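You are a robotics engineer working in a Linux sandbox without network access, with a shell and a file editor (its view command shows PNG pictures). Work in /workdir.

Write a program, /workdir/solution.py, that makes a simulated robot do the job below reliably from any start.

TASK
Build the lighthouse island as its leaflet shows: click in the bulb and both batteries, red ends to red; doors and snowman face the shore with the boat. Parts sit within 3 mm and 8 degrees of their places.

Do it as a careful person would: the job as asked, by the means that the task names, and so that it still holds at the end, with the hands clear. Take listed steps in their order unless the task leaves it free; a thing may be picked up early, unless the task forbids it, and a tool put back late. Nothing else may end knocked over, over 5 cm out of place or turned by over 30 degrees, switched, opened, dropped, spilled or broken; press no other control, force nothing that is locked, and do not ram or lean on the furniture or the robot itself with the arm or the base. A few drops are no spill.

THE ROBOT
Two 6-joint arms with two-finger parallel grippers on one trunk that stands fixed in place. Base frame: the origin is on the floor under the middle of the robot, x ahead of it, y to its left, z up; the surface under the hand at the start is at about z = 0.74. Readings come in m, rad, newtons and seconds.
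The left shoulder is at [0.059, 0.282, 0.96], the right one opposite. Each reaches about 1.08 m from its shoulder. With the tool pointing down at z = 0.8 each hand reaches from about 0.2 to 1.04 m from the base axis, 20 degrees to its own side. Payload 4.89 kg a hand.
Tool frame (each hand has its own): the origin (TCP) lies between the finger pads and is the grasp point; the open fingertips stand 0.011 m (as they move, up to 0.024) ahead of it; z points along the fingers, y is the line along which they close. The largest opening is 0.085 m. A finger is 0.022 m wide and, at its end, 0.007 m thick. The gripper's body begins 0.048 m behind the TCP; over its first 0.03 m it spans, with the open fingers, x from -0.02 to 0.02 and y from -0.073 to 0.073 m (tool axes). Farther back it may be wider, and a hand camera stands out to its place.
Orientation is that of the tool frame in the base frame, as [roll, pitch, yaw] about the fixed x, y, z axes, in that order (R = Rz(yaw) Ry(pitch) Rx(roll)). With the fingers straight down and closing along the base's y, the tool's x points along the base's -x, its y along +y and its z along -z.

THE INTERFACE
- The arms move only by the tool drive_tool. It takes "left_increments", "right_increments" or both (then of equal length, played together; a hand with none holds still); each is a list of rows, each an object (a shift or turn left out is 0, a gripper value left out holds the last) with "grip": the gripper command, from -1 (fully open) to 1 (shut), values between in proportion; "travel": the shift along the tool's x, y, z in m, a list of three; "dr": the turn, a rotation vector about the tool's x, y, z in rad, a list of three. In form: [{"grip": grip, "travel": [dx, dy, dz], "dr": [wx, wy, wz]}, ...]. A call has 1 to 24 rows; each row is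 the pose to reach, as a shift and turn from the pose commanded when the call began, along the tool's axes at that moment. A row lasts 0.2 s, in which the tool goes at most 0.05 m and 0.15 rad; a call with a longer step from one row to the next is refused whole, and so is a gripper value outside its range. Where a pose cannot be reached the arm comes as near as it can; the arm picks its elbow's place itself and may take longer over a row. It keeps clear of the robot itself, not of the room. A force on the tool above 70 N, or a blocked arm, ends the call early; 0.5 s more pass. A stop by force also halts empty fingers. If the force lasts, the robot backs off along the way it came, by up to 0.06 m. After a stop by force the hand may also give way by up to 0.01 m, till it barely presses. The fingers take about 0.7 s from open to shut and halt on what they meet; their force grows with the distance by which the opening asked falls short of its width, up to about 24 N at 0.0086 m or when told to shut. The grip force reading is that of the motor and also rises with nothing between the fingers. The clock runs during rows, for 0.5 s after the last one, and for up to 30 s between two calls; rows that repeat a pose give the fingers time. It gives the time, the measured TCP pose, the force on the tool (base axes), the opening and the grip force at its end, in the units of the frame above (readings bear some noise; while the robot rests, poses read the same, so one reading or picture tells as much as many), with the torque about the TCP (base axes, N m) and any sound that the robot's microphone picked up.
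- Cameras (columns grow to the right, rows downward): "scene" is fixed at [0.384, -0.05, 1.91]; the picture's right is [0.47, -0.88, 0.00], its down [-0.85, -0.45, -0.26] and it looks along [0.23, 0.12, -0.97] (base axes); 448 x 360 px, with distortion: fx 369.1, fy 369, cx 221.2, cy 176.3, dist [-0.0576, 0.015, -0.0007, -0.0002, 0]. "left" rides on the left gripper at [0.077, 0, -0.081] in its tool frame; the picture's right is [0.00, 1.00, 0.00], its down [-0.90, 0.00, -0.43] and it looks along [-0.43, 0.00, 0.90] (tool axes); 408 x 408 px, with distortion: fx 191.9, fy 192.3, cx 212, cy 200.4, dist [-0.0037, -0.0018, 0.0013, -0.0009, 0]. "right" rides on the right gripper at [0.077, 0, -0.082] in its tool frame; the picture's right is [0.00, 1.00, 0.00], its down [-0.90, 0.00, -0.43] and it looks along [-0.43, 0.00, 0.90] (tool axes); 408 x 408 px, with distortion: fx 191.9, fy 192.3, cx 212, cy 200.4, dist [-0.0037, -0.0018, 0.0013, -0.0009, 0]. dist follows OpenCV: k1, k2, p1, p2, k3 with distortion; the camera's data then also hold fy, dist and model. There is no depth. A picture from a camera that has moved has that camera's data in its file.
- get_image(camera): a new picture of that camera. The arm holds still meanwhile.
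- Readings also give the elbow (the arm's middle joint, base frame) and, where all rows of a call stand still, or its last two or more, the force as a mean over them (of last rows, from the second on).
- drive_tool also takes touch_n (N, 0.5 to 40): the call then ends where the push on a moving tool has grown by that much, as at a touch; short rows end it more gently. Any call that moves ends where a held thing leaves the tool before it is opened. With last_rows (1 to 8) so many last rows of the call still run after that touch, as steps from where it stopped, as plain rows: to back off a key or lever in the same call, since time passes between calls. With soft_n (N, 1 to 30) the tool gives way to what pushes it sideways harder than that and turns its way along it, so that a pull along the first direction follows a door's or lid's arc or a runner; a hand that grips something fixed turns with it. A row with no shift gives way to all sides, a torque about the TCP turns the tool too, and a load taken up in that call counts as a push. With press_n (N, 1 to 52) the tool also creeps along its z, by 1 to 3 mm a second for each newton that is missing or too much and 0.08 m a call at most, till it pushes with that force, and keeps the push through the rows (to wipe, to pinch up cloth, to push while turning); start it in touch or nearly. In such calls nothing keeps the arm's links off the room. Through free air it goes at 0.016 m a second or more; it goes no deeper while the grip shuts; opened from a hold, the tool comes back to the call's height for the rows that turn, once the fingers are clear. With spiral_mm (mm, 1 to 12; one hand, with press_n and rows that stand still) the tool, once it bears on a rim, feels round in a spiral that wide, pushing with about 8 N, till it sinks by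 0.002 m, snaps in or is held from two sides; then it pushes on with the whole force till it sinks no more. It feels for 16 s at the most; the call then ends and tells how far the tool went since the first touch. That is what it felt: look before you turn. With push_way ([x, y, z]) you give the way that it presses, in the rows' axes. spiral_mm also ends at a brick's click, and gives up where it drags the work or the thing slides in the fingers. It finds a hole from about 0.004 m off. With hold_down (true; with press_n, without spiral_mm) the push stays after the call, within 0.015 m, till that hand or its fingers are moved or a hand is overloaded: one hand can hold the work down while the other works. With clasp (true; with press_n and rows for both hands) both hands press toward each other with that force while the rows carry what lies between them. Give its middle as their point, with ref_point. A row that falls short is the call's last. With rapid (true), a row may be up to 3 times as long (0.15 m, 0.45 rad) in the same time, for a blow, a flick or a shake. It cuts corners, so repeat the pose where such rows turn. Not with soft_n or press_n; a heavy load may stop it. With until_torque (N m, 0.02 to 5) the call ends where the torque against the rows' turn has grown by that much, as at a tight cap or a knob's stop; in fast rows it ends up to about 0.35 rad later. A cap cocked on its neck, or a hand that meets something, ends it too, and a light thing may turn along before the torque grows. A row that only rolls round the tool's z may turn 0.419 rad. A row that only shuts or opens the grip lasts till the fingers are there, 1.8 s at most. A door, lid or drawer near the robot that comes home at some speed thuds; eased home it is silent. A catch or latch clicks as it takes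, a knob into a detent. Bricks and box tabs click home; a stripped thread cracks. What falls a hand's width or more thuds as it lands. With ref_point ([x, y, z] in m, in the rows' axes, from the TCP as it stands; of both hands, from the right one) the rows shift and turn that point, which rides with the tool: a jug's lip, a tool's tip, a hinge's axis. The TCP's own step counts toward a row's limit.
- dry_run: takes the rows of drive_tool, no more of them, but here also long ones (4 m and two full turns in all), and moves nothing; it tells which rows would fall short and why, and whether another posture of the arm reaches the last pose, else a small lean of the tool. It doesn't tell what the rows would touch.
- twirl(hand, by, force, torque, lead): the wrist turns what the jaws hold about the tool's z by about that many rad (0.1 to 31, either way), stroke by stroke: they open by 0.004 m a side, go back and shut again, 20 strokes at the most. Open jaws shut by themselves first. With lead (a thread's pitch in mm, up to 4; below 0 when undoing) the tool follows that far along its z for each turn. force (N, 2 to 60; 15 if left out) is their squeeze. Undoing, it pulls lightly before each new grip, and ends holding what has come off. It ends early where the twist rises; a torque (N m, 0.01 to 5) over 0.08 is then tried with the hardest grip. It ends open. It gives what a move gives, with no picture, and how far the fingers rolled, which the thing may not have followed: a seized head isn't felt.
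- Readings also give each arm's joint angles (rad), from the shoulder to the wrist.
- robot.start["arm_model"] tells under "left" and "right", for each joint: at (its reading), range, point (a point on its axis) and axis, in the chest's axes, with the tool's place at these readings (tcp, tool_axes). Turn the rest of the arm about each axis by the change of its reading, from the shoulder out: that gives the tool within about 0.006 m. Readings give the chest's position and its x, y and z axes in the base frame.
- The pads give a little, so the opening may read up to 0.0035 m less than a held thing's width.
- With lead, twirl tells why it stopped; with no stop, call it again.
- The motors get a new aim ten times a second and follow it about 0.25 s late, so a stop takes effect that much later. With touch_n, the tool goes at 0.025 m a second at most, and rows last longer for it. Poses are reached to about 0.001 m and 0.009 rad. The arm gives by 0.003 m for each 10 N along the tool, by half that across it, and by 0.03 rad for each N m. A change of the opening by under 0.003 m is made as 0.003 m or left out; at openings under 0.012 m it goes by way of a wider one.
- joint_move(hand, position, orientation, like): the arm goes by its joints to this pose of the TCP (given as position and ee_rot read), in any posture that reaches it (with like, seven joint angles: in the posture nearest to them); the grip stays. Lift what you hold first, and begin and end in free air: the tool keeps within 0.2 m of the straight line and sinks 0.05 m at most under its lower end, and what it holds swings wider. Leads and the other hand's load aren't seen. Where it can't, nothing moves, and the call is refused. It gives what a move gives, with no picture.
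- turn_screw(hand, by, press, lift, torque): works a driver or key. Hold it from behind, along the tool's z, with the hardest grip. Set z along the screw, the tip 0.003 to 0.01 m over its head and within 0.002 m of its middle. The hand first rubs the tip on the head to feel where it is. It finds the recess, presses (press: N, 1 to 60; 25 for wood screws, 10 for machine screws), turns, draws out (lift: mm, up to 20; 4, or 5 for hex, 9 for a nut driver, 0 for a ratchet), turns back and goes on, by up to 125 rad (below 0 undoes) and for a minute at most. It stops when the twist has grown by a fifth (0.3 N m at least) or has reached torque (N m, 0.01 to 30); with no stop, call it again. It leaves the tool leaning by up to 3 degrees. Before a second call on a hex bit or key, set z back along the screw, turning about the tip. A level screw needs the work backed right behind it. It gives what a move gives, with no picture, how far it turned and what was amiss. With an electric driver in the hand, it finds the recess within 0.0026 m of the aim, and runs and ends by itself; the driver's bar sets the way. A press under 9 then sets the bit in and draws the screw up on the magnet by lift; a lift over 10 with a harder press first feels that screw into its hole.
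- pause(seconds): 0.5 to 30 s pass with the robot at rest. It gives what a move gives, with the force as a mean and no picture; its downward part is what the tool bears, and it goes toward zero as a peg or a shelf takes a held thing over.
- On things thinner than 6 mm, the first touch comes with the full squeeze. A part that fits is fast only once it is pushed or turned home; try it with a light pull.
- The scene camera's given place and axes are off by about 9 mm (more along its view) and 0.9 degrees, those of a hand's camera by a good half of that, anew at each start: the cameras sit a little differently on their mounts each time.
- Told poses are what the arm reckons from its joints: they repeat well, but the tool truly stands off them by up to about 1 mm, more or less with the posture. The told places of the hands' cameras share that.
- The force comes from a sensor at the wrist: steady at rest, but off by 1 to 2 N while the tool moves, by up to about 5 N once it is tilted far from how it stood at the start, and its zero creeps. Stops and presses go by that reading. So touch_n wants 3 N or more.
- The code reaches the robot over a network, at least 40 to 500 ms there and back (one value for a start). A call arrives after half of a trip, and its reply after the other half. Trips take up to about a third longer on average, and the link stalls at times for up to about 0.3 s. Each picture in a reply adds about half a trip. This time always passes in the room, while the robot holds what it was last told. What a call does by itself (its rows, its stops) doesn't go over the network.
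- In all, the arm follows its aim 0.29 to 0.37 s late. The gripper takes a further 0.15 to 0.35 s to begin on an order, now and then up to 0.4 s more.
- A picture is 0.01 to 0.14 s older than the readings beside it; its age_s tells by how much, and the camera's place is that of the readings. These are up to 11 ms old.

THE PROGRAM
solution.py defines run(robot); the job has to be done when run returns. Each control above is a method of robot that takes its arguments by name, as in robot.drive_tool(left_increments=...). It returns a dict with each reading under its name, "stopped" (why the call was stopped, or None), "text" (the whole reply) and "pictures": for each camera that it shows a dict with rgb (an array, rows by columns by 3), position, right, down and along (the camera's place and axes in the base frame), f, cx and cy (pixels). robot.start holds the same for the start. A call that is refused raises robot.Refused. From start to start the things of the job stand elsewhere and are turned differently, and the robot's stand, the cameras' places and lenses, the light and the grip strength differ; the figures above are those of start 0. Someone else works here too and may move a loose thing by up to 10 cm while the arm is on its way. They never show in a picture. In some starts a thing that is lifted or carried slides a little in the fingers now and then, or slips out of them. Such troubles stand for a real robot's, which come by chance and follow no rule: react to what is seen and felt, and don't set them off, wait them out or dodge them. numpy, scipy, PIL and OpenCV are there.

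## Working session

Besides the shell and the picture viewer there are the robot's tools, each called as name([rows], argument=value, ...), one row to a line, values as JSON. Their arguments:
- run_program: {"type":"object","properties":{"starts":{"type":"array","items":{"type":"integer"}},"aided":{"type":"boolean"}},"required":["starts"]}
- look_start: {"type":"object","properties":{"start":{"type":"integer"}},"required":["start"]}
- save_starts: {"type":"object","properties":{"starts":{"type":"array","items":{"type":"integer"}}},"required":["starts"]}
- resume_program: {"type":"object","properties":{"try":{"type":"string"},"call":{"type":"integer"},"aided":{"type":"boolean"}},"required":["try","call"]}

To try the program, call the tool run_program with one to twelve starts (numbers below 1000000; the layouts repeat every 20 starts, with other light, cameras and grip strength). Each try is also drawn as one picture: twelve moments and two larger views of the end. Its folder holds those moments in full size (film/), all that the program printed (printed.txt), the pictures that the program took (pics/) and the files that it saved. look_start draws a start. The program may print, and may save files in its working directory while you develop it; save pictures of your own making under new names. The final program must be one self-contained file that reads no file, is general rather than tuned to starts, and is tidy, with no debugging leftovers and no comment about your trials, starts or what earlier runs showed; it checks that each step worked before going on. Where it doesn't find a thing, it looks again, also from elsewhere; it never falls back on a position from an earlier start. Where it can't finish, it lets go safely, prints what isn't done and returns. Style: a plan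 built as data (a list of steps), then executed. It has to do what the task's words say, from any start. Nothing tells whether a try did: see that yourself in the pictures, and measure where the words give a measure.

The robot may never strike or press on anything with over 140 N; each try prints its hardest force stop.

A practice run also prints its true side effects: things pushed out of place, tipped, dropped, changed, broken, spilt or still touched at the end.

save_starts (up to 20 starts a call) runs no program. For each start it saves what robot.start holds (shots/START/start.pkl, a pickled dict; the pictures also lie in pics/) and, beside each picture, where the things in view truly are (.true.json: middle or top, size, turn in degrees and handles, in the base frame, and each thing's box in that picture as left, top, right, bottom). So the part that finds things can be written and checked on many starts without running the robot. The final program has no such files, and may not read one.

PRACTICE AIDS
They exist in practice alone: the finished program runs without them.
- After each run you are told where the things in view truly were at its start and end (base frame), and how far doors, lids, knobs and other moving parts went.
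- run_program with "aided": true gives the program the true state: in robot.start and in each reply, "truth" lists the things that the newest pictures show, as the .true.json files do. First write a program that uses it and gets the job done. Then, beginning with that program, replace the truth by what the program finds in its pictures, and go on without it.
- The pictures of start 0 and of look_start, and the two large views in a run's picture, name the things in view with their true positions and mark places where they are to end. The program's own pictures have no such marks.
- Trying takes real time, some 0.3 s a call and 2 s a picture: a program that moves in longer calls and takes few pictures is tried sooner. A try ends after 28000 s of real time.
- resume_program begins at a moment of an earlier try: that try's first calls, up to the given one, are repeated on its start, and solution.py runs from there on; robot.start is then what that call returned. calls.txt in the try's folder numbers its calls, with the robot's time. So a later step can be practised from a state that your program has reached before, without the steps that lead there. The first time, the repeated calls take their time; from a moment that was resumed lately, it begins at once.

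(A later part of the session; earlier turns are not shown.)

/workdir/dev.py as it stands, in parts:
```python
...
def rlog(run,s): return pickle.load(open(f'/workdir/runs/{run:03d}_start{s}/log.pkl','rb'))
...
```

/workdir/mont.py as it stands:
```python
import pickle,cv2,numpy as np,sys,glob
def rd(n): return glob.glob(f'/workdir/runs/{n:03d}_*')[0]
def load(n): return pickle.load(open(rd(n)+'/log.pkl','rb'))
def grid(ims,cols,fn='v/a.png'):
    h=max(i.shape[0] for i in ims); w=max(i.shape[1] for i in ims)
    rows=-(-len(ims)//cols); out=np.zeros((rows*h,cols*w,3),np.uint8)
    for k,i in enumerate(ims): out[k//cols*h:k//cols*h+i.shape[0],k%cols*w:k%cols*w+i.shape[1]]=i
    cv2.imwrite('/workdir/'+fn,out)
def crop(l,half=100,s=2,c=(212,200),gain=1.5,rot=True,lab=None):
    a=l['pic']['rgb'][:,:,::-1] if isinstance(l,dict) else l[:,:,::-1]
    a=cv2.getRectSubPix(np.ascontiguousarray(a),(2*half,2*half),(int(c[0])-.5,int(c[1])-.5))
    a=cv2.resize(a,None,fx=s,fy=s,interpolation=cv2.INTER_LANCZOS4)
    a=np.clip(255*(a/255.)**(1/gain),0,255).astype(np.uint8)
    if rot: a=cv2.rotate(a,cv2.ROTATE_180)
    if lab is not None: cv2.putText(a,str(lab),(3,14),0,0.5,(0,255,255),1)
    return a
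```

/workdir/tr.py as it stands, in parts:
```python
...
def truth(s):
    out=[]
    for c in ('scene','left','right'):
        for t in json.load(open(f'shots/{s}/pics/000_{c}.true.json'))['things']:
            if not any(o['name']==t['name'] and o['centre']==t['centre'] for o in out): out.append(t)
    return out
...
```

```bash
cd /workdir && cat src/e_arm.py src/f_bench.py
```

```text
# ---------------------------------------------------------------- room to move

SHOULDER = np.array([0.06, 0.42, 0.96])
UPPER_ARM, FOREARM, SIDESTEP, WRIST, HAND = 0.425, 0.392, 0.134, 0.1, 0.242


def tool_pose(place, yaw, lean=0.0):
    """The tool with its closing line level. At yaw 0 its camera is behind it and it leans ahead."""
    c, s = np.cos(lean), np.sin(lean)
    return frame(place, yaw=yaw) @ frame(axes=[[-c, 0, s], [0, 1, 0], [-s, 0, -c]])


def lean_of(tool):
    return np.arctan2(-tool[..., 2, 0], -tool[..., 2, 2])


def postures(side, tools):
    """For each tool pose: the arm's strain (infinite out of reach), its last joint, and points in its links."""
    mirror = np.array([1, side, 1])
    x, z, place = (tools[:, :3, k] * mirror for k in (0, 2, 3))
    wrist = place - HAND * z - SHOULDER
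    flat = np.maximum(np.hypot(wrist[:, 0], wrist[:, 1]), SIDESTEP)
    heading = np.arctan2(wrist[:, 1], wrist[:, 0]) + np.arcsin(SIDESTEP / flat)
    out = np.c_[np.cos(heading), np.sin(heading), 0 * heading]
    across = np.cross(UP, out)
    link = unit(np.cross(z, across))
    knuckle = wrist - WRIST * link
    r, h = (knuckle * out).sum(1), knuckle[:, 2]
    elbow = np.arccos(np.clip((r * r + h * h - UPPER_ARM ** 2 - FOREARM ** 2) / (2 * UPPER_ARM * FOREARM), -1, 1))
    slope = np.arctan2(r, h) - np.arctan2(FOREARM * np.sin(elbow), UPPER_ARM + FOREARM * np.cos(elbow)) + elbow
    bend = slope + np.arctan2(link[:, 2], (link * out).sum(1))
    roll = np.arctan2((np.cross(link, x) * z).sum(1), -(link * x).sum(1))
    slack = np.array([elbow - 0.22, 2.76 - elbow, 2.97 - abs(roll), bend + 1, 4.6 - bend,
                      0.9 - abs((z * across).sum(1)), 10 * (r - 0.12)])
    strain = np.where(slack.min(0) > 0, (np.maximum(1 - slack / 0.35, 0) ** 2).sum(0), np.inf)
    forearm = knuckle + SIDESTEP * across
    back = -np.sin(slope)[:, None] * out - np.cos(slope)[:, None] * UP
    links = [wrist + 0.04 * z, wrist, wrist - 0.02 * z, knuckle, (knuckle + forearm) / 2, forearm,
             forearm + 0.07 * back, forearm + 0.14 * back]
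    return strain, roll, (np.stack(links, 1) + SHOULDER) * mirror


class Relief:
    """The heights of what stands on the table, as maps grown sideways by several margins."""
    CELL, CORNER, SHAPE = 2 * MM, np.array([0.1, -0.9]), np.array([700, 900])
    MARGINS = (0, 4, 8, 14)
    LINK = 56

    def __init__(self, bodies):
        heights = np.zeros(self.SHAPE, np.float32)
        faces = np.concatenate([np.zeros((0, 3, 3))] + [apply(pose, mesh.points)[mesh.faces] for mesh, pose in bodies])
        tops = faces[:, :, 2].max(1)
        corners = np.round((faces[:, :, :2] - self.CORNER) / self.CELL).astype(np.int32)[:, :, ::-1].copy()
        for k in np.argsort(tops):
            cv2.fillConvexPoly(heights, corners[k], float(tops[k]))
        self.maps = {m: cv2.dilate(heights, cv2.getStructuringElement(cv2.MORPH_ELLIPSE, (m + 1, m + 1)))
                     for m in (*self.MARGINS, self.LINK)}

    def depths(self, points, margins):
        """For each margin, how far the points lie under the grown things."""
        i, j = (np.clip(np.round((points[..., k] - self.CORNER[k]) / self.CELL).astype(int), 0, self.SHAPE[k] - 1)
                for k in (0, 1))
        return [self.maps[m][i, j] - points[..., 2] for m in margins]

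    def blocks(self, eye, target):
        line = eye + np.linspace(0, 0.95, 80)[:, None] * (target - eye)
        return (self.depths(line, [4])[0] > 0).any()


def spread_out(tools, cloud):
    return cloud @ tools[:, :3, :3].transpose(0, 2, 1) + tools[:, None, :3, 3]


# ---------------------------------------------------------------- a hand

class Trouble(Exception):
    """A step did not go as it should; the job looks again and tries anew."""


class Hand:
    ROW, TURN = 0.046, 0.14
    CRUISE = TABLE + 0.088

    def __init__(self, robot, name):
        self.robot, self.name, self.side = robot, name, 1 if name == "left" else -1
        self.mount, self.tint = np.eye(4), None
        self.load = None
        self.read(robot.start)

    def read(self, reply):
        axes = Rotation.from_euler("xyz", reply[self.name + "_ee_rot"]).as_matrix()
        self.tool = frame(reply[self.name + "_position"], axes)
        self.opening = reply[self.name + "_width"]
        self.force = np.array(reply[self.name + "_ft_force"])
        self.stopped, self.text = reply["stopped"], reply["text"]

    def look(self):
        picture = self.robot.get_image(camera=self.name)["pictures"][self.name]
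        view = View(picture, self.mount, self.opening, self.tint)
        self.tool, self.tint = view.tool, view.tint
        return view

    def cloud(self, opening=None, load=None):
        """Points all over the hand and what it holds."""
        points = hand_cloud(round((self.opening if opening is None else opening) / MM))
        load = load or self.load
        return points if load is None else np.r_[points, apply(load[1], load[0].cloud)]

    def costs(self, tools, relief, cloud):
        """How awkward each pose is; infinite where it is out of reach or something is in the way."""
        _, first, same = np.unique(np.round(tools, 4).reshape(-1, 16) + 0.0, axis=0,
                                   return_index=True, return_inverse=True)
        strain, _, links = postures(self.side, tools[first])
        strain[(relief.depths(links, [relief.LINK])[0] > -relief.LINK * MM).any(1)] = np.inf
        strain[links[:, :, 2].min(1) < TABLE + 0.07] = np.inf
        able = np.flatnonzero(np.isfinite(strain))
        points = spread_out(tools[first[able]], cloud)
        crowd = np.array([(d > -m * MM / 2).sum(1) for m, d in zip(relief.MARGINS, relief.depths(points, relief.MARGINS))])
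        strain[able] += np.where((crowd[0] > 0) | (points[:, :, 2].min(1, initial=2) < TABLE + 0.5 * MM), np.inf,
                                 np.log1p(crowd[1:]).T @ (0.8, 0.4, 0.2))
        return strain[same.ravel()]

    def path(self, start, goal, relief, cloud):
        """Legs up, over everything and down to the goal, or None."""
        turn, share = wrap(yaw_of(goal) - yaw_of(start)), np.linspace(0, 1, 41)
        far = np.linalg.norm((goal - start)[:2, 3])
        for turn in (turn, turn - np.copysign(2 * np.pi, turn)):
            tools = np.array([tool_pose(start[:3, 3] + s * (goal - start)[:3, 3], yaw_of(start) + s * turn,
                                        lean_of(start) + s * (lean_of(goal) - lean_of(start))) for s in share])
            points, links = spread_out(tools, cloud), postures(self.side, tools)[2]
            floor = np.minimum(self.CRUISE, TABLE + 0.025 + far * np.minimum(share, 1 - share))
            need = np.max([0 * share, floor - points[:, :, 2].min(1), relief.depths(points, [14])[0].max(1) + 0.012,
                           relief.depths(links, [relief.LINK])[0].max(1) + 0.065], axis=0)
            slope = max(1.5 * far, 0.15)
            tools[:, 2, 3] += (need - slope * abs(share[:, None] - share)).max(1)
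            strain, roll, _ = postures(self.side, tools)
            if np.isfinite(strain[1:]).all() and abs(np.diff(roll)).max() < 1:
                return [[start, tools[0]], list(tools), [tools[-1], goal]]
        return None

    def rows(self, poses, pace=1.0):
        """Poses a row apart along a leg, with a soft start and end."""
        steps = [untwist(inverse(a) @ b) for a, b in zip(poses, poses[1:])]
        times = np.cumsum([0] + [max(np.linalg.norm(s[:3]) / self.ROW, np.linalg.norm(s[3:]) / self.TURN, 1e-6)
                                 for s in steps]) / pace
        count = int(np.ceil(times[-1]))
        rows = []
        for t in (np.arange(count) + 0.5) / count * times[-1] if times[-1] > 0.3 else ():
            k = np.searchsorted(times, t) - 1
            rows.append(poses[k] @ twist(steps[k] * (t - times[k]) / (times[k + 1] - times[k])))
        return rows + [poses[-1]] * int(times[-1] > 0.005)

    def drive(self, rows, opening=None, **options):
        grip = {} if opening is None else {"grip": float(np.clip(1 - 2 * opening / 0.0856, -1, 1))}
        for k in range(0, len(rows), 24):
            steps = [untwist(inverse(self.tool) @ pose) for pose in rows[k:k + 24]]
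            increments = [dict(travel=s[:3].tolist(), dr=s[3:].tolist(), **grip) for s in steps]
            try:
                self.read(self.robot.drive_tool(**{self.name + "_increments": increments}, **options))
            except self.robot.Refused as refusal:
                raise Trouble(f"the {self.name} arm refused a move: {refusal}") from None
            if self.stopped or gap(self.tool, rows[k:k + 24][-1]) > 0.006:
                return False
        return True

    def slide(self, *goals, opening=None, pace=1.0, **options):
        """Straight from pose to pose; tells whether the hand got there."""
        rows = [row for leg in zip((self.tool, *goals), goals) for row in self.rows(leg, pace)]
        return self.drive(rows or [goals[-1]], opening, **options)

    def set_opening(self, opening):
        self.drive([self.tool], opening)

    def travel(self, goal, relief, opening=None):
        """To the goal over everything, by way of an easy posture if need be; it ends at rest."""
        cloud = np.r_[self.cloud(), self.cloud(opening)]
        legs = self.path(self.tool, goal, relief, cloud)
        if legs is None:
            easy = tool_pose((0.5, 0.2 * self.side, TABLE + 0.3), 0)
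            first, second = self.path(self.tool, easy, relief, cloud), self.path(easy, goal, relief, cloud)
            if first is None or second is None:
                raise Trouble(f"the {self.name} hand has no way there")
            legs = first + second
        if not self.drive([row for leg in legs for row in self.rows(leg)] + [goal], opening):
            raise Trouble(f"the {self.name} hand was stopped on its way: {self.stopped}")

    def vantage(self, target, distance, relief, yaws=None, leans=(0, 12, -12, 24, 36)):
        """The handiest pose from which the camera has the target in its clear field, or None."""
        yaws = np.arange(-165, 180, 15) * DEG if yaws is None else yaws
        aim = LENS[:3, 3] + distance * unit((-0.25, 0, 1))
        tools = np.array([tool_pose((0, 0, 0), yaw, lean * DEG) for yaw in yaws for lean in leans])
        tools[:, :3, 3] = target - tools[:, :3, :3] @ aim
        costs = self.costs(tools, relief, self.cloud(OPEN)) + 2 * abs(lean_of(tools) - leans[0] * DEG)
        costs += 0.4 * abs(postures(self.side, tools)[1] - postures(self.side, self.tool[None])[1])
        for k in np.argsort(costs)[:np.isfinite(costs).sum()]:
            if not relief.blocks(apply(tools[k], LENS[:3, 3]), target + 0.03 * UP):
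                return tools[k]
        return None
# ---------------------------------------------------------------- what is where

class Bench:
    """What is known of the table: island, leaflet, loose parts, and the parts built in."""
    LIKELY, SURE = 0.33, 0.5

    def __init__(self):
        self.island = self.leaflet = None
        self.loose = []
        self.built = {}

    def buildings(self, without=None):
        return [(step.kind.mesh, self.island @ pose) for step, pose in self.built.items() if step is not without]

    def fixtures(self):
        bodies = [] if self.leaflet is None else [(LEAFLET.mesh, self.leaflet)]
        if self.island is not None:
            bodies += [(SURF, self.island), (ISLAND.mesh, self.island), *self.buildings()]
        return bodies

    def bodies(self, without=None):
        return self.fixtures() + [thing.body for thing in self.loose if thing is not without]

    def relief(self, without=None):
        return Relief(self.bodies(without))

    def forget(self, thing):
        self.loose = [other for other in self.loose if not other.overlaps(thing)]

    def add(self, things):
        """Of sightings at one place, the clearest stays."""
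        kept = []
        for thing in sorted(self.loose + things, key=lambda t: -t.score):
            if thing.score > self.LIKELY and not any(thing.overlaps(other) for other in kept):
                kept.append(thing)
        self.loose = kept

    def notice(self, view, kinds):
        """Drops what the picture shows to be gone, and adds the parts of these kinds that it shows."""
        covers, found = self.fixtures(), []
        for thing in self.loose:
            points = apply(thing.pose, thing.kind.mesh.cloud[::5])
            if gap(thing.spot, view.pose) < 0.4 and view.sees(points).all() and view.sees(
                    points + MM * UP, self.bodies(thing)).mean() > 0.9:
                again = sharpen(view, thing.kind, thing.rest, thing.spot, covers)
                if again.score < 0.2:
                    self.forget(thing)
                found.append(replace(again, faced=thing.faced))
        self.add(found)

        def wanted(places):
            free = np.linalg.norm(places - view.eye, axis=1) < 0.5
            for thing in self.loose:
                free &= ~thing.spans(places) | (thing.score < self.SURE)
            free[free] = view.sees(places[free] + 3 * MM * UP, covers)
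            return free

        self.add([sharpen(view, kind, kind.rests[0], spot, covers) for kind in kinds
                  for spot in guesses(view, kind, kind.rests[0], TABLE, wanted)])

    def best(self, kind):
        return next((thing for thing in self.loose if thing.kind is kind), None)


# ---------------------------------------------------------------- ways to take and set down

Route = namedtuple("Route", "cost hand grip grasp turn")
FINGER_HALF, SLACK, RELEASE = 11, 14 * MM, 7 * MM


@lru_cache(maxsize=None)
def grasps(grip):
    """The tool poses of a grip, in the frame of the part's spot."""
    tools = []
    for yaw, lean in product(grip.yaws, np.array([0, 10, -10, 20, -20, 30, -30]) * DEG):
        x, y, z = grip.tips
        lifted = max(z, grip.floor + FINGER_HALF * abs(np.sin(lean)))
        if lifted < z + 3.5:
            tips = tool_pose(np.array([x, y, lifted]) * MM, yaw * DEG, lean)
            tools.append(tips @ frame((0, 0, -tip_length(grip.width * MM))))
    return np.array(tools)


def jaw_cloud(hand, grip, wider):
    return np.r_[hand_cloud(round(grip.width)), hand_cloud(round(min(grip.width * MM + wider, OPEN) / MM))]


def routes(hands, thing, grips, goal, turns, relief):
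    """The best way for each hand and grip to bring the thing to the goal, turned by one of `turns`."""
    goals = np.array([goal @ frame(yaw=turn) for turn in turns])
    for hand, grip in product(hands, grips):
        taking = thing.spot @ grasps(grip)
        first = hand.costs(taking, relief, jaw_cloud(hand, grip, SLACK)) + 3 * abs(lean_of(taking))
        first += 0.5 * np.isinf(first) + postures(hand.side, frame(0.05 * UP) @ taking)[0]
        able = np.flatnonzero(np.isfinite(first))
        if not len(able):
            continue
        setting = (goals[:, None] @ inverse(thing.rest.pose) @ grasps(grip)[able]).reshape(-1, 4, 4)
        rolls = [postures(hand.side, tools)[1] for tools in (hand.tool[None], taking[able], setting)]
        costs = hand.costs(setting, relief, jaw_cloud(hand, grip, RELEASE)).reshape(len(turns), -1)
        costs += postures(hand.side, frame(0.04 * UP) @ setting)[0].reshape(costs.shape) + first[able]
        costs += 0.2 * abs(rolls[0] - rolls[1]) + 0.3 * abs(rolls[2].reshape(costs.shape) - rolls[1])
        costs += 2 * max(0, -hand.side * thing.spot[1, 3])
        t, k = np.unravel_index(costs.argmin(), costs.shape)
        if np.isfinite(costs[t, k]):
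            yield Route(costs[t, k], hand, grip, grasps(grip)[able[k]], turns[t])
```

```bash
cd /workdir && cat src/g_job.py; cat dev.py
```

```text
# ---------------------------------------------------------------- the plan

@dataclass(frozen=True, eq=False)
class Step:
    """A part, its place on the island, and the step it stands on. One that clicks in is let go `proud` above it."""
    name: str
    kind: Kind
    at: tuple
    on: str = None
    proud: float = 0

    @property
    def seat(self):
        return frame(np.array(self.at) * MM)

    @property
    def turns(self):
        count = 1 if self.kind.front else self.kind.symmetry or 24
        return np.arange(count) * 2 * np.pi / count


PLAN = [
    Step("back battery", BATTERY, (22, 42.5, 38), proud=4.5),
    Step("front battery", BATTERY, (22, 13.5, 38), proud=4.5),
    Step("cottage", COTTAGE, (22, 28, 22)),
    Step("roof", ROOF, (22, 28, 52.1), on="cottage"),
    Step("widest ring", WIDEST, (-85, 18, 22)),
    Step("wide ring", WIDE, (-85, 18, 48), on="widest ring"),
    Step("medium ring", MEDIUM, (-85, 18, 74), on="wide ring"),
    Step("narrow ring", NARROW, (-85, 18, 100), on="medium ring"),
    Step("narrowest ring", NARROWEST, (-85, 18, 126), on="narrow ring"),
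    Step("gallery", GALLERY, (-85, 18, 152), on="narrowest ring"),
    Step("bulb", BULB, (-85, 18, 164), on="gallery", proud=1),
    Step("pane", PANE, (-85, 18, 164), on="gallery"),
    Step("dome", DOME, (-85, 18, 193.3), on="pane"),
    Step("back palm trunk", TRUNK, (106, 36, 22)),
    Step("front palm trunk", TRUNK, (100, -38, 22)),
    Step("back palm crown", CROWN, (106, 36, 85.8), on="back palm trunk"),
    Step("front palm crown", CROWN, (100, -38, 85.8), on="front palm trunk"),
    Step("snowman", SNOWMAN, (-80, -46, 22)),
    Step("boat", BOAT, (0, -46, 22)),
]
STEPS = {step.name: step for step in PLAN}


# ---------------------------------------------------------------- the job

class Builder:
    def __init__(self, robot):
        self.hands = [Hand(robot, name) for name in ("left", "right")]
        self.active = None
        self.bench = Bench()
        for hand in self.hands:
            hand.tint = View(robot.start["pictures"][hand.name], hand.mount, hand.opening).tint

    def kinds_left(self):
        return list(dict.fromkeys(step.kind for step in PLAN if step not in self.bench.built))

    def park(self, hand):
        place = tool_pose((0.36, 0.52 * hand.side, TABLE + 0.29), 0)
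        if gap(hand.tool, place) > 0.02:
            hand.travel(place, self.bench.relief())

    def use(self, hand):
        """Only one hand is over the work at a time."""
        for other in self.hands:
            if other is not hand:
                self.park(other)
        self.active = hand
        return hand

    def look_at(self, target, distance, hands=None, **choices):
        """A picture of the target from the handiest hand that can take one, or None."""
        relief = self.bench.relief()
        nearest = sorted(self.hands, key=lambda h: -h.side * target[1] - 0.15 * (h is self.active))
        for hand in hands or nearest:
            pose = hand.vantage(target, distance, relief, **choices)
            if pose is not None:
                self.use(hand).travel(pose, relief, None if hand.load else OPEN)
                return hand.look()
        return None

    # ------------------------------------------------------------ getting to know the table

    def survey(self):
        bench, hand, views = self.bench, self.use(self.hands[0]), []
        for x, y, lean in ((0.52, 0.08, 0), (0.7, 0.16, 15), (0.7, -0.04, 15)):
            hand.travel(tool_pose((x, y, TABLE + 0.31), 0, lean * DEG), bench.relief(), OPEN)
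            views.append(hand.look())
        places = [view.on_level([pixel], TABLE)[0] for view in views for pixel, _ in seeds(view, "sand", 6)[:2]]
        score, bench.island = find_large(views, ISLAND, places, np.arange(12) * 30 * DEG)
        places = [np.array([x, y, TABLE]) for x in (0.7, 0.85, 1.0) for y in (-0.15, 0.15)]
        score, bench.leaflet = find_large(views[1:], LEAFLET, places, np.array([-10, 0, 10]) * DEG)
        for hand in self.hands:
            self.calibrate(hand)
            if hand is self.hands[0]:
                for view in views:
                    view.mount(hand.mount)
                bench.leaflet = refine(LEAFLET.mesh, bench.leaflet, views, (0.02, 0.02, 0, 0, 0, 0.1),
                                       reaches=(10, 8, 6, 4, 3, 2))
            near, far = 0.13 * hand.side, 0.39 * hand.side
            self.sweep([(0.46, near), (0.7, near), (0.95, near), (0.95, far), (0.7, far), (0.46, far)], [hand])

    def calibrate(self, hand):
        middle = apply(self.bench.island, (0, 0, 0.022))
        views = [self.look_at(middle, distance, [hand], yaws=(yaw + np.array([0, 15, -15, 30, -30])) * DEG,
                              leans=(lean, lean - 10, lean + 10))
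                 for yaw, lean, distance in ((0, -20, 0.26), (90, 0, 0.22), (0, 25, 0.22), (-90, -5, 0.2))]
        views = [view for view in views if view]
        hand.mount, self.bench.island = calibrate(views, self.bench.island)
        trace("mount", hand.name, untwist(hand.mount) / MM, np.array([support(v, ISLAND.mesh, self.bench.island) for v in views]))  # dev

    def sweep(self, places, hands=None):
        for x, y in places:
            for back in (0, 0.04, 0.08, 0.12, 0.16):
                view = self.look_at(np.array([x - back, y, TABLE]), 0.28, hands, yaws=np.array([0, 15, -15]) * DEG)
                if view:
                    self.bench.notice(view, self.kinds_left())
                    break

    def find(self, kind):
        thing = self.bench.best(kind)
        if thing is None:
            raise Trouble(f"no {kind.name} is to be seen")
        return thing

    def refind(self, view, thing):
        """The thing as a close picture shows it; trouble if it is no longer there."""
        covers = self.bench.bodies(thing)
        again = sharpen(view, thing.kind, thing.rest, thing.spot, covers, (6, 4, 3, 2, 1.5, 1.5))
        trace("refind", thing.kind.name, again.score, (again.spot - thing.spot)[:2, 3] / MM, wrap(yaw_of(again.spot) - yaw_of(thing.spot)) / DEG)  # dev
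        self.bench.forget(thing)
        if again.score < 0.3:
            self.bench.notice(view, self.kinds_left())
            raise Trouble(f"the {thing.kind.name} is not where it was")
        self.bench.loose.insert(0, replace(again, faced=thing.faced))
        return self.bench.loose[0]

    def face(self, thing):
        """Looks at the thing from several sides till its door or face shows; None if no view has it."""
        unseen, tried = np.ones(360, bool), []
        if thing.kind.symmetry:
            unseen[np.arange(360) % (360 // thing.kind.symmetry) > 0] = False
        for _ in range(5):
            bearings = np.arange(0, 360, 15)
            gain = [unseen[abs((np.arange(360) - b + 180) % 360 - 180) < 40].sum() * (b not in tried) for b in bearings]
            best = [b for b, g in zip(bearings, gain) if g > 0.7 * max(gain)]
            tried += best
            view = self.look_at(thing.spot[:3, 3] + 0.02 * UP, 0.14, leans=(30, 20, 40),
                                yaws=yaw_of(thing.spot) + (np.array(best) + 90) * DEG) if best else None
            if view:
                tried = []
                thing = self.refind(view, thing)
                turn, ruled_out = find_front(view, thing.kind, thing.pose, self.bench.bodies(thing))
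                if turn is not None:
                    thing.spot, thing.faced = thing.spot @ frame(yaw=turn), True
                    return thing
                unseen &= ~ruled_out
        return None

    # ------------------------------------------------------------ handling

    def pick(self, route, thing):
        hand, grip = self.use(route.hand), route.grip
        opening = min(grip.width * MM + SLACK, OPEN)
        top = apply(thing.pose, thing.kind.mesh.points)[:, 2].max()
        grasp = thing.spot @ route.grasp
        tips = apply(grasp, (0, 0, tip_length(opening)))
        hand.travel(shifted(grasp, (top + 0.022 - tips[2]) * UP), self.bench.relief(), opening)
        thing = self.refind(hand.look(), thing)
        grasp = thing.spot @ route.grasp
        if not hand.slide(shifted(grasp, (top + 0.012 - tips[2]) * UP), grasp, touch_n=7) and gap(hand.tool, grasp) > 0.002:
            raise Trouble(f"the fingers met something beside the {thing.kind.name}")
        hand.set_opening(0)
        trace("gripped", thing.kind.name, hand.opening / MM, (hand.tool - grasp)[:3, 3] / MM, hand.force)  # dev
        self.bench.forget(thing)
        if abs(hand.opening - grip.width * MM) > 0.004:
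            raise Trouble(f"the fingers missed the {thing.kind.name}")
        hand.load = thing.kind.mesh, inverse(grasp) @ thing.pose

    def measure_load(self, hand, view):
        mesh, held = hand.load
        pivot = view.tool @ frame((0, 0, 0.012))
        pose = refine(mesh, view.tool @ held, [view], (0.002, 0.0005, 0.001, 0.005, 0.03, 0.01), pivot=pivot)
        change = untwist(inverse(pivot) @ pose @ inverse(view.tool @ held) @ pivot)
        trace("load", change[:3] / MM, change[3:] / DEG, support(view, mesh, view.tool @ held), support(view, mesh, pose))  # dev
        hand.load = mesh, inverse(view.tool) @ pose

    def find_seat(self, step, view, covers):
        bench = self.bench
        island = refine(ISLAND.mesh, bench.island, [view], (0.003, 0.003, 0, 0, 0, 0.02), covers + bench.buildings())
        trace("island", (island - bench.island)[:2, 3] / MM, (yaw_of(island) - yaw_of(bench.island)) / DEG, support(view, ISLAND.mesh, island, covers + bench.buildings()))  # dev
        bench.island = island
        if step.on is None:
            return island @ step.seat
        under = STEPS[step.on]
        covers = covers + bench.buildings(under)
        pose = refine(under.kind.mesh, island @ bench.built[under], [view],
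                      (0.003, 0.003, 0, 0, 0, 0.02 * bool(under.kind.symmetry)), covers)
        trace("under", (inverse(island) @ pose - under.seat)[:2, 3] / MM, support(view, under.kind.mesh, pose, covers))  # dev
        yaw = yaw_of(pose if under.kind.symmetry else island)
        return frame(pose[:3, 3] + (step.at[2] - under.at[2]) * MM * UP, yaw=yaw)

    def set_in(self, step, route):
        hand, relief = route.hand, self.bench.relief()
        seat = self.bench.island @ step.seat
        goal = seat @ frame(yaw=route.turn) @ inverse(hand.load[1])
        stands = np.array([shifted(goal, seat[:3, 3] - apply(goal, LENS[:3, 3] + distance * unit((slant, 0, 1))))
                           for distance in (0.14, 0.165, 0.19, 0.23, 0.28) for slant in (-0.22, -0.4, 0)])
        costs = hand.costs(stands, relief, hand.cloud()) + 0.7 * np.arange(len(stands))
        if np.isinf(costs.min()):
            raise Trouble(f"the place of the {step.name} cannot be seen")
        hand.travel(stands[costs.argmin()], relief)
        view = hand.look()
        self.measure_load(hand, view)
        mesh, held = hand.load
        seat = self.find_seat(step, view, [(mesh, view.tool @ held)])
        goal = seat @ frame(yaw=route.turn) @ inverse(held)
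        above = shifted(goal, 0.027 * UP)
        level = max(above[2, 3], hand.tool[2, 3])
        hand.slide(*(shifted(pose, (level - pose[2, 3]) * UP) for pose in (hand.tool, above)), above)
        hand.slide(shifted(goal, (step.proud or -2.5) * MM * UP), touch_n=6)
        miss = (hand.tool - goal)[:3, 3]
        trace("set", step.name, miss / MM, hand.force, hand.stopped, lean_of(goal) / DEG)  # dev
        if miss[2] > (step.proud + 3) * MM and not step.proud:
            raise Trouble(f"the {step.name} does not go in")
        self.let_go(hand)
        self.bench.built[step] = step.seat @ frame(yaw=route.turn)

    def let_go(self, hand):
        hand.set_opening(min(hand.opening + RELEASE + MM, OPEN))
        hand.load = None

    def press(self, step):
        seat = self.bench.island @ step.seat
        top = apply(seat, step.kind.mesh.points)[:, 2].max()
        hand, relief = self.active, self.bench.relief()
        tips = np.array([*seat[:2, 3], top + 0.012 + tip_length(0)])
        tools = np.array([tool_pose(tips, yaw_of(seat) + yaw * DEG) for yaw in (0, 90, 180, 270)])
        costs = hand.costs(tools, relief, hand.cloud(0))
        tool = tools[(costs + 0.3 * abs(postures(hand.side, tools)[1] - postures(hand.side, hand.tool[None])[1])).argmin()]
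        hand.travel(shifted(tool, 0.04 * UP), relief)
        hand.look()  # dev
        hand.set_opening(0)
        hand.slide(shifted(tool, -0.016 * UP), touch_n=5)
        trace("touch", (hand.tool - tool)[:3, 3] / MM + 12 * UP, hand.force, hand.text[-150:])  # dev
        for force in (10, 20, 30):
            hand.drive([hand.tool] * 5, press_n=force)
            trace("press", (hand.tool - tool)[:3, 3] / MM + 12 * UP, hand.force, hand.text[-150:])  # dev
        hand.slide(shifted(tool, 0.01 * UP))

    def check(self, step):
        bench = self.bench
        pose = bench.island @ bench.built[step]
        view = self.look_at(apply(pose, step.kind.mesh.middle), 0.17, [self.active])
        covers = bench.buildings(step)
        bench.island = refine(ISLAND.mesh, bench.island, [view], (0.003, 0.003, 0, 0, 0, 0.02), bench.buildings())
        due = bench.island @ bench.built[step]
        pose = refine(step.kind.mesh, due, [view], (0.003, 0.003, 0, 0, 0, 0.1 * bool(step.kind.symmetry)), covers)
        trace("check", step.name, untwist(inverse(due) @ pose)[[0, 1, 5]] / (MM, MM, DEG), support(view, step.kind.mesh, pose, covers))  # dev
        bench.built[step] = inverse(bench.island) @ pose

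    def fit(self, step):
        thing = self.find(step.kind)
        if step.kind.front and not thing.faced:
            thing = self.face(thing)
            if thing is None:
                raise Trouble("no front")
        goal = shifted(self.bench.island @ step.seat, step.proud * MM * UP)
        options = list(routes(self.hands, thing, [grip for grip in thing.rest.grips if grip.final], goal, step.turns,
                              self.bench.relief(thing)))
        if not options:
            raise Trouble("no route")
        route = min(options, key=lambda r: r.cost + 0.5 * (r.hand is not self.active))
        trace("route", route.hand.name, route.cost, yaw_of(thing.spot @ route.grasp) / DEG, lean_of(route.grasp) / DEG, route.turn / DEG)  # dev
        self.pick(route, thing)
        self.set_in(step, route)
        if step.proud:
            self.press(step)
        self.check(step)
# offline helpers on top of full.py
from full import *
import pickle,glob,json
from mont import grid,crop,load
np.set_printoptions(precision=3,suppress=True,linewidth=160)
def overlay(v,items,size=400,half=None,gain=1.4,rot=True,covers=(),c=None,lab=None):
    us=[];U=[]
    for m,T in items:
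        us.append(v.outline(m,T,covers,spacing=2).pixels); U.append(v.pixels(apply(T,m.points)))
    if c is None:
        U=np.concatenate(U); c=np.round((U.min(0)+U.max(0))/2).astype(int)
        if half is None: half=min(260,int((U.max(0)-U.min(0)).max()/2*1.2+8))
    s=size/(2*half+1)
    a=cv2.getRectSubPix(np.ascontiguousarray(v.rgb[:,:,::-1].astype(np.uint8)),(2*half+1,2*half+1),(float(c[0]),float(c[1])))
    a=cv2.resize(a,(size,size),interpolation=cv2.INTER_LANCZOS4); a=np.clip(255*(a/255.)**(1/gain),0,255).astype(np.uint8)
    for u in us:
        for p in (u-c+half+0.5)*s-0.5: cv2.circle(a,tuple(np.round(p*16).astype(int).tolist()),9,(0,255,255),-1,cv2.LINE_AA,4)
    a=cv2.rotate(a,cv2.ROTATE_180) if rot else a
    if lab is not None: cv2.putText(a,str(lab),(3,14),0,0.45,(255,255,255),1)
    return a
M0=dict(left=twist(np.array([-5.71,-1.55,-.87,4.8,3.3,10.8])*1e-3),right=twist(np.array([3.15,5.16,-4.68,5.8,7.3,3.3])*1e-3))
def P(x,y,w=0,z=740): return frame(np.array([x,y,z])*MM,yaw=w*DEG)
K0=dict(base=(ISLAND,P(646.3,70.7,44.7)),r1=(WIDEST,P(581.3,403.9)),r2=(WIDE,P(953.5,420.9)),r3=(MEDIUM,P(666.5,462)),r4=(NARROW,P(506.6,320.6)),r5=(NARROWEST,P(849.4,213.6)),gal=(GALLERY,P(762.6,363.9)),dome=(DOME,P(841.9,401.2)),pane=(PANE,P(927.3,317.5)),cot=(COTTAGE,P(639.9,-185.1,161.3)),roof=(ROOF,P(745.2,-168.5,-97.2)),trunk=(TRUNK,P(784.1,-371.7)),snow=(SNOWMAN,P(852.6,-225.1,142)),boat=(BOAT,P(866.9,-118.1,84.1)),bat=(BATTERY,P(838.6,27.6,76.3)),bulb=(BULB,P(886.1,-39.8,165.9)),crown=(CROWN,P(659.8,-299.5,-154.4)))
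def rlog(run,s): return pickle.load(open(f'/workdir/runs/{run:03d}_start{s}/log.pkl','rb'))
def views_of(D,mounts=None):
    st=D['log'][0][2]; tint={h:View(st['pictures'][h],np.eye(4),OPEN).tint for h in ('left','right')}; out=[]
    for tag,h,i in D['views']:
        v=View(D['log'][i][2]['pictures'][h],np.eye(4) if mounts is None else mounts[h],OPEN,tint[h]); v.tag,v.hand,v.truth=tag,h,D['log'][i][2].get('truth'); out.append(v)
    return out
def show(v,size=300): return cv2.resize(cv2.rotate(v.rgb[:,:,::-1].astype(np.uint8),cv2.ROTATE_180),(size,size),interpolation=cv2.INTER_AREA)
NAMES={'widest tower ring':WIDEST,'wide tower ring':WIDE,'medium tower ring':MEDIUM,'narrow tower ring':NARROW,'narrowest tower ring':NARROWEST,'lighthouse gallery':GALLERY,'lantern pane':PANE,'lantern dome':DOME,'keeper cottage':COTTAGE,'cottage roof':ROOF,'palm trunk':TRUNK,'palm crown':CROWN,'little rowboat':BOAT,'beacon bulb':BULB,'sand snowman':SNOWMAN}
def prepared(run,s):
    D=rlog(run,s); V=views_of(D); O=V[:3]; b=Bench()
    places=[v.on_level([p],TABLE)[0] for v in O for p,_ in seeds(v,'sand',6)[:2]]
    sc,I=find_large(O,ISLAND,[p for p in places if abs(p[1])<.6 and p[0]<1.1],np.arange(12)*30*DEG)
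    sl,Lf=find_large(O[1:],LEAFLET,[np.array([x,y,TABLE]) for x in (.7,.85,1.0) for y in (-.15,.15)],np.array([-10,0,10])*DEG)
    for h in ('left','right'):
        M,I=calibrate([v for v in V if v.hand==h and v.tag=='cal'],I)
        for v in V:
            if v.hand==h: v.mount(M)
    b.island=I; b.leaflet=refine(LEAFLET.mesh,Lf,O,[.02,.02,0,0,0,.1],reaches=(10,8,6,4,3,2))
    return b,V
```

```bash
cd /workdir && ls runs/011_start0 runs/011_start0/film | head -60; cat tr.py; python - <<'P'
from tr import truth
import json
t=truth(0)
print(t if not isinstance(t,dict) else json.dumps(t)[:4000])
P
cat runs/011_start0/calls.txt | tail -32 | cut -c1-200
```

```text
runs/011_start0:
calls.txt
film
film.png
log.pkl
pics
printed.txt
solution.py
trace.txt

runs/011_start0/film:
00_0s.png
01_17s.png
02_31s.png
03_53s.png
04_67s.png
05_90s.png
06_103s.png
07_126s.png
08_144s.png
09_170s.png
10_188s.png
11_211s.png
import json,glob,pickle,numpy as np
def truth(s):
    out=[]
    for c in ('scene','left','right'):
        for t in json.load(open(f'shots/{s}/pics/000_{c}.true.json'))['things']:
            if not any(o['name']==t['name'] and o['centre']==t['centre'] for o in out): out.append(t)
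    return out
if __name__=='__main__':
    import collections
    D=collections.defaultdict(list)
    for s in range(20):
        T=truth(s)
        d=pickle.load(open(f'shots/{s}/start.pkl','rb'))
        b=[t for t in T if t['name']=='island base'][0]
        print(s,len(T),b['centre'],b['yaw'],b['foot_top_z'],d['left_position'],d['right_position'],d['chest position'],np.round(d['pictures']['scene']['position'],2), d['pictures']['left']['f'])
        for t in T: D[t['name']].append(t)
    for n,l in D.items():
        c=np.array([t['centre'] for t in l])
        print(n,len(l),c.min(0),c.max(0),set(tuple(t['size']) for t in l),set(t['tilt'] for t in l), set(k for t in l for k in t)-{'name','centre','size','yaw','tilt','foot_top_z','box'})
[{'name': 'island base', 'centre': [0.647, 0.071, 0.761], 'size': [0.28, 0.15, 0.042], 'yaw': 45.0, 'tilt': 0, 'foot_top_z': [0.74, 0.782], 'box': [189, 141, 256, 230]}, {'name': 'widest tower ring', 'centre': [0.582, 0.404, 0.756], 'size': [0.058, 0.057, 0.033], 'yaw': 0.0, 'tilt': 0, 'foot_top_z': [0.74, 0.773], 'box': [112, 148, 131, 166]}, {'name': 'wide tower ring', 'centre': [0.955, 0.421, 0.756], 'size': [0.054, 0.052, 0.033], 'yaw': -16.0, 'tilt': 0, 'foot_top_z': [0.74, 0.773], 'box': [165, 55, 180, 72]}, {'name': 'medium tower ring', 'centre': [0.667, 0.463, 0.756], 'size': [0.049, 0.048, 0.033], 'yaw': -157.0, 'tilt': 0, 'foot_top_z': [0.74, 0.773], 'box': [114, 119, 128, 134]}, {'name': 'narrow tower ring', 'centre': [0.507, 0.321, 0.756], 'size': [0.045, 0.043, 0.033], 'yaw': -52.0, 'tilt': 0, 'foot_top_z': [0.74, 0.773], 'box': [125, 180, 140, 195]}, {'name': 'narrowest tower ring', 'centre': [0.85, 0.214, 0.756], 'size': [0.04, 0.039, 0.033], 'yaw': 121.0, 'tilt': 0, 'foot_top_z': [0.74, 0.773], 'box': [206, 105, 217,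 120]}, {'name': 'lighthouse gallery', 'centre': [0.763, 0.364, 0.75], 'size': [0.054, 0.054, 0.021], 'yaw': 132.0, 'tilt': 0, 'foot_top_z': [0.74, 0.761], 'box': [152, 107, 168, 123]}, {'name': 'lantern pane', 'centre': [0.928, 0.318, 0.758], 'size': [0.034, 0.034, 0.036], 'yaw': -45.0, 'tilt': 0, 'foot_top_z': [0.74, 0.776], 'box': [190, 74, 200, 87]}, {'name': 'lantern dome', 'centre': [0.843, 0.402, 0.757], 'size': [0.04, 0.04, 0.034], 'yaw': 102.0, 'tilt': 0, 'foot_top_z': [0.74, 0.774], 'box': [155, 86, 167, 98]}, {'name': 'keeper cottage', 'centre': [0.64, -0.185, 0.759], 'size': [0.078, 0.06, 0.038], 'yaw': 161.0, 'tilt': 0, 'foot_top_z': [0.74, 0.778], 'box': [279, 205, 313, 238]}, {'name': 'cottage roof', 'centre': [0.745, -0.168, 0.762], 'size': [0.086, 0.068, 0.044], 'yaw': -97.0, 'tilt': 0, 'foot_top_z': [0.74, 0.784], 'box': [291, 175, 313, 201]}, {'name': 'palm trunk', 'centre': [0.919, -0.242, 0.776], 'size': [0.022, 0.022, 0.073], 'yaw': 135.0, 'tilt': 0, 'foot_top_z': [0.74, 0.813], 'box': [341, 146, 353, 157]}, {'name': 'palm crown', 'centre': [0.659, -0.3, 0.754], 'size': [0.053, 0.055, 0.029], 'yaw': -154.0, 'tilt': 0, 'foot_top_z': [0.74, 0.769]}, {'name': 'palm trunk', 'centre': [0.784, -0.371, 0.776], 'size': [0.022, 0.022, 0.073], 'yaw': 171.0, 'tilt': 0, 'foot_top_z': [0.74, 0.813], 'box': [365, 202, 377, 212]}, {'name': 'palm crown', 'centre': [0.717, -0.404, 0.754], 'size': [0.053, 0.055, 0.029], 'yaw': 94.0, 'tilt': 0, 'foot_top_z': [0.74, 0.769]}, {'name': 'little rowboat', 'centre': [0.867, -0.117, 0.753], 'size': [0.059, 0.026, 0.026], 'yaw': 84.0, 'tilt': 0, 'foot_top_z': [0.74, 0.766], 'box': [297, 145, 314, 157]}]
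82 148.3 s drive_tool
83 150.1 s drive_tool
84 151.9 s drive_tool
85 153.8 s drive_tool
86 155.0 s drive_tool
87 156.8 s drive_tool
88 157.0 s get_image
89 161.1 s drive_tool
90 164.7 s drive_tool
91 164.8 s get_image
92 169.9 s drive_tool
93 170.1 s get_image
94 176.1 s drive_tool
95 178.9 s drive_tool
96 179.0 s get_image
97 181.5 s drive_tool
98 183.6 s drive_tool
99 188.5 s drive_tool
100 188.6 s get_image
101 190.3 s drive_tool
102 192.4 s drive_tool
103 193.8 s drive_tool
104 195.9 s drive_tool
105 196.1 s get_image
106 199.9 s drive_tool
107 200.1 s get_image
108 202.5 s drive_tool
109 203.9 s drive_tool
110 207.0 s drive_tool
111 207.1 s get_image
112 209.0 s drive_tool
113 211.1 s drive_tool
```

```bash
cd /workdir && python - <<'P'
from dev import *
D=rlog(11,0)
for i,(n,kw,r) in enumerate(D['log']):
    if i>=97 and n=='drive_tool':
        k=[k for k in kw if 'increments' in k][0]; h=k.split('_')[0]
        print(i,h,len(kw[k]),np.array(kw[k][-1]['travel'])*1e3,{a:b for a,b in kw.items() if a!=k},r['clock'],r[h+'_position'],r[h+'_ft_force'],r[h+'_width'],r['stopped'])
print(D['log'][-1][2]['text'])
P
```

```text
97 right 3 [-0.629 -0.246 35.861] {'touch_n': 7} 181.5 [0.6393, -0.1855, 0.7792] [-0.4, -0.1, -0.4] 0.0734 None
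98 right 1 [0. 0. 0.] {} 183.6 [0.6392, -0.1853, 0.7791] [-0.2, -0.1, -0.1] 0.0601 None
99 right 20 [ -54.621 -346.552  -41.796] {} 188.5 [0.6961, 0.1613, 0.8215] [-0.2, 0.0, -0.2] 0.0601 None
101 right 4 [75.757 -1.167 -6.603] {} 190.3 [0.6439, 0.1062, 0.828] [0.0, 0.2, -0.6] 0.0601 None
102 right 2 [ 0.097 -0.036 29.984] {'touch_n': 6} 192.4 [0.6437, 0.1065, 0.8028] [-0.8, -0.2, 1.0] 0.0601 stopped in row 2 (right hand): the force on the tool changed by as much as was asked; the commanded pose now lies on the row's line, as far along as the tool got
103 right 1 [0. 0. 0.] {} 193.8 [0.6436, 0.1065, 0.8028] [0.0, 0.0, -0.1] 0.068 None
104 right 6 [-35.604  -0.425 -61.724] {} 195.9 [0.6687, 0.1318, 0.8646] [-0.9, -0.4, -0.7] 0.085 None
106 right 10 [ 156.62  -267.115   34.9  ] {} 199.9 [0.7456, -0.169, 0.8297] [-0.5, 0.2, -0.3] 0.0299 None
108 right 3 [ 0.263  0.393 36.433] {'touch_n': 7} 202.5 [0.7456, -0.1685, 0.7935] [-0.3, 0.0, 0.1] 0.0295 None
109 right 1 [0. 0. 0.] {} 203.9 [0.7456, -0.1686, 0.7935] [-0.4, -0.4, 0.2] 0.0158 None
110 right 11 [ 75.798 212.458 -57.274] {} 207.0 [0.6963, 0.0522, 0.85] [-0.3, -0.7, -0.9] 0.0158 None
112 right 5 [ 76.472  -0.196 -22.401] {} 209.0 [0.6418, 0.1055, 0.8722] [0.0, -0.4, -1.1] 0.0158 None
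113 right 2 [ 0.44   0.36  29.398] {'touch_n': 6} 211.1 [0.6424, 0.106, 0.8488] [0.1, 0.1, 0.8] 0.0158 stopped in row 2 (right hand): the force on the tool changed by as much as was asked; the commanded pose now lies on the row's line, as far along as the tool got
clock: 211.1
left_position: [0.3622, 0.521, 1.0295]
left_ee_rot: [3.14, 0.005, 3.138]
left_ft_force: [-0.2, -0.2, -1.0]
left_ft_torque: [0.02, -0.06, -0.01]
left_width: 0.0853
left_finger_force: 0.0
left_joint angles: [-0.759, -0.487, 0.0, 2.224, 1.74, 1.569, -0.763]
left_elbow: [-0.0799, 0.2781, 1.3361]
right_position: [0.6424, 0.106, 0.8488]
right_ee_rot: [3.14, 0.018, 2.349]
right_ft_force: [0.1, 0.1, 0.8]
right_ft_torque: [-0.01, -0.03, 0.0]
right_width: 0.0158
right_finger_force: 23.7
right_joint angles: [0.567, 0.829, 0.0, 1.154, 1.988, 1.587, 1.361]
right_elbow: [0.32, -0.2462, 1.2471]
right joints allow a turn about the tool's z of: [1.571, -4.363]
chest position: [0.0002, 0.0001, 0.96]
chest axes: [[1.0, 0.0, 0.0], [0.0, 1.0, 0.0], [0.0, 0.0, 1.0]]
stopped in row 2 (right hand): the force on the tool changed by as much as was asked; the commanded pose now lies on the row's line, as far along as the tool got
```

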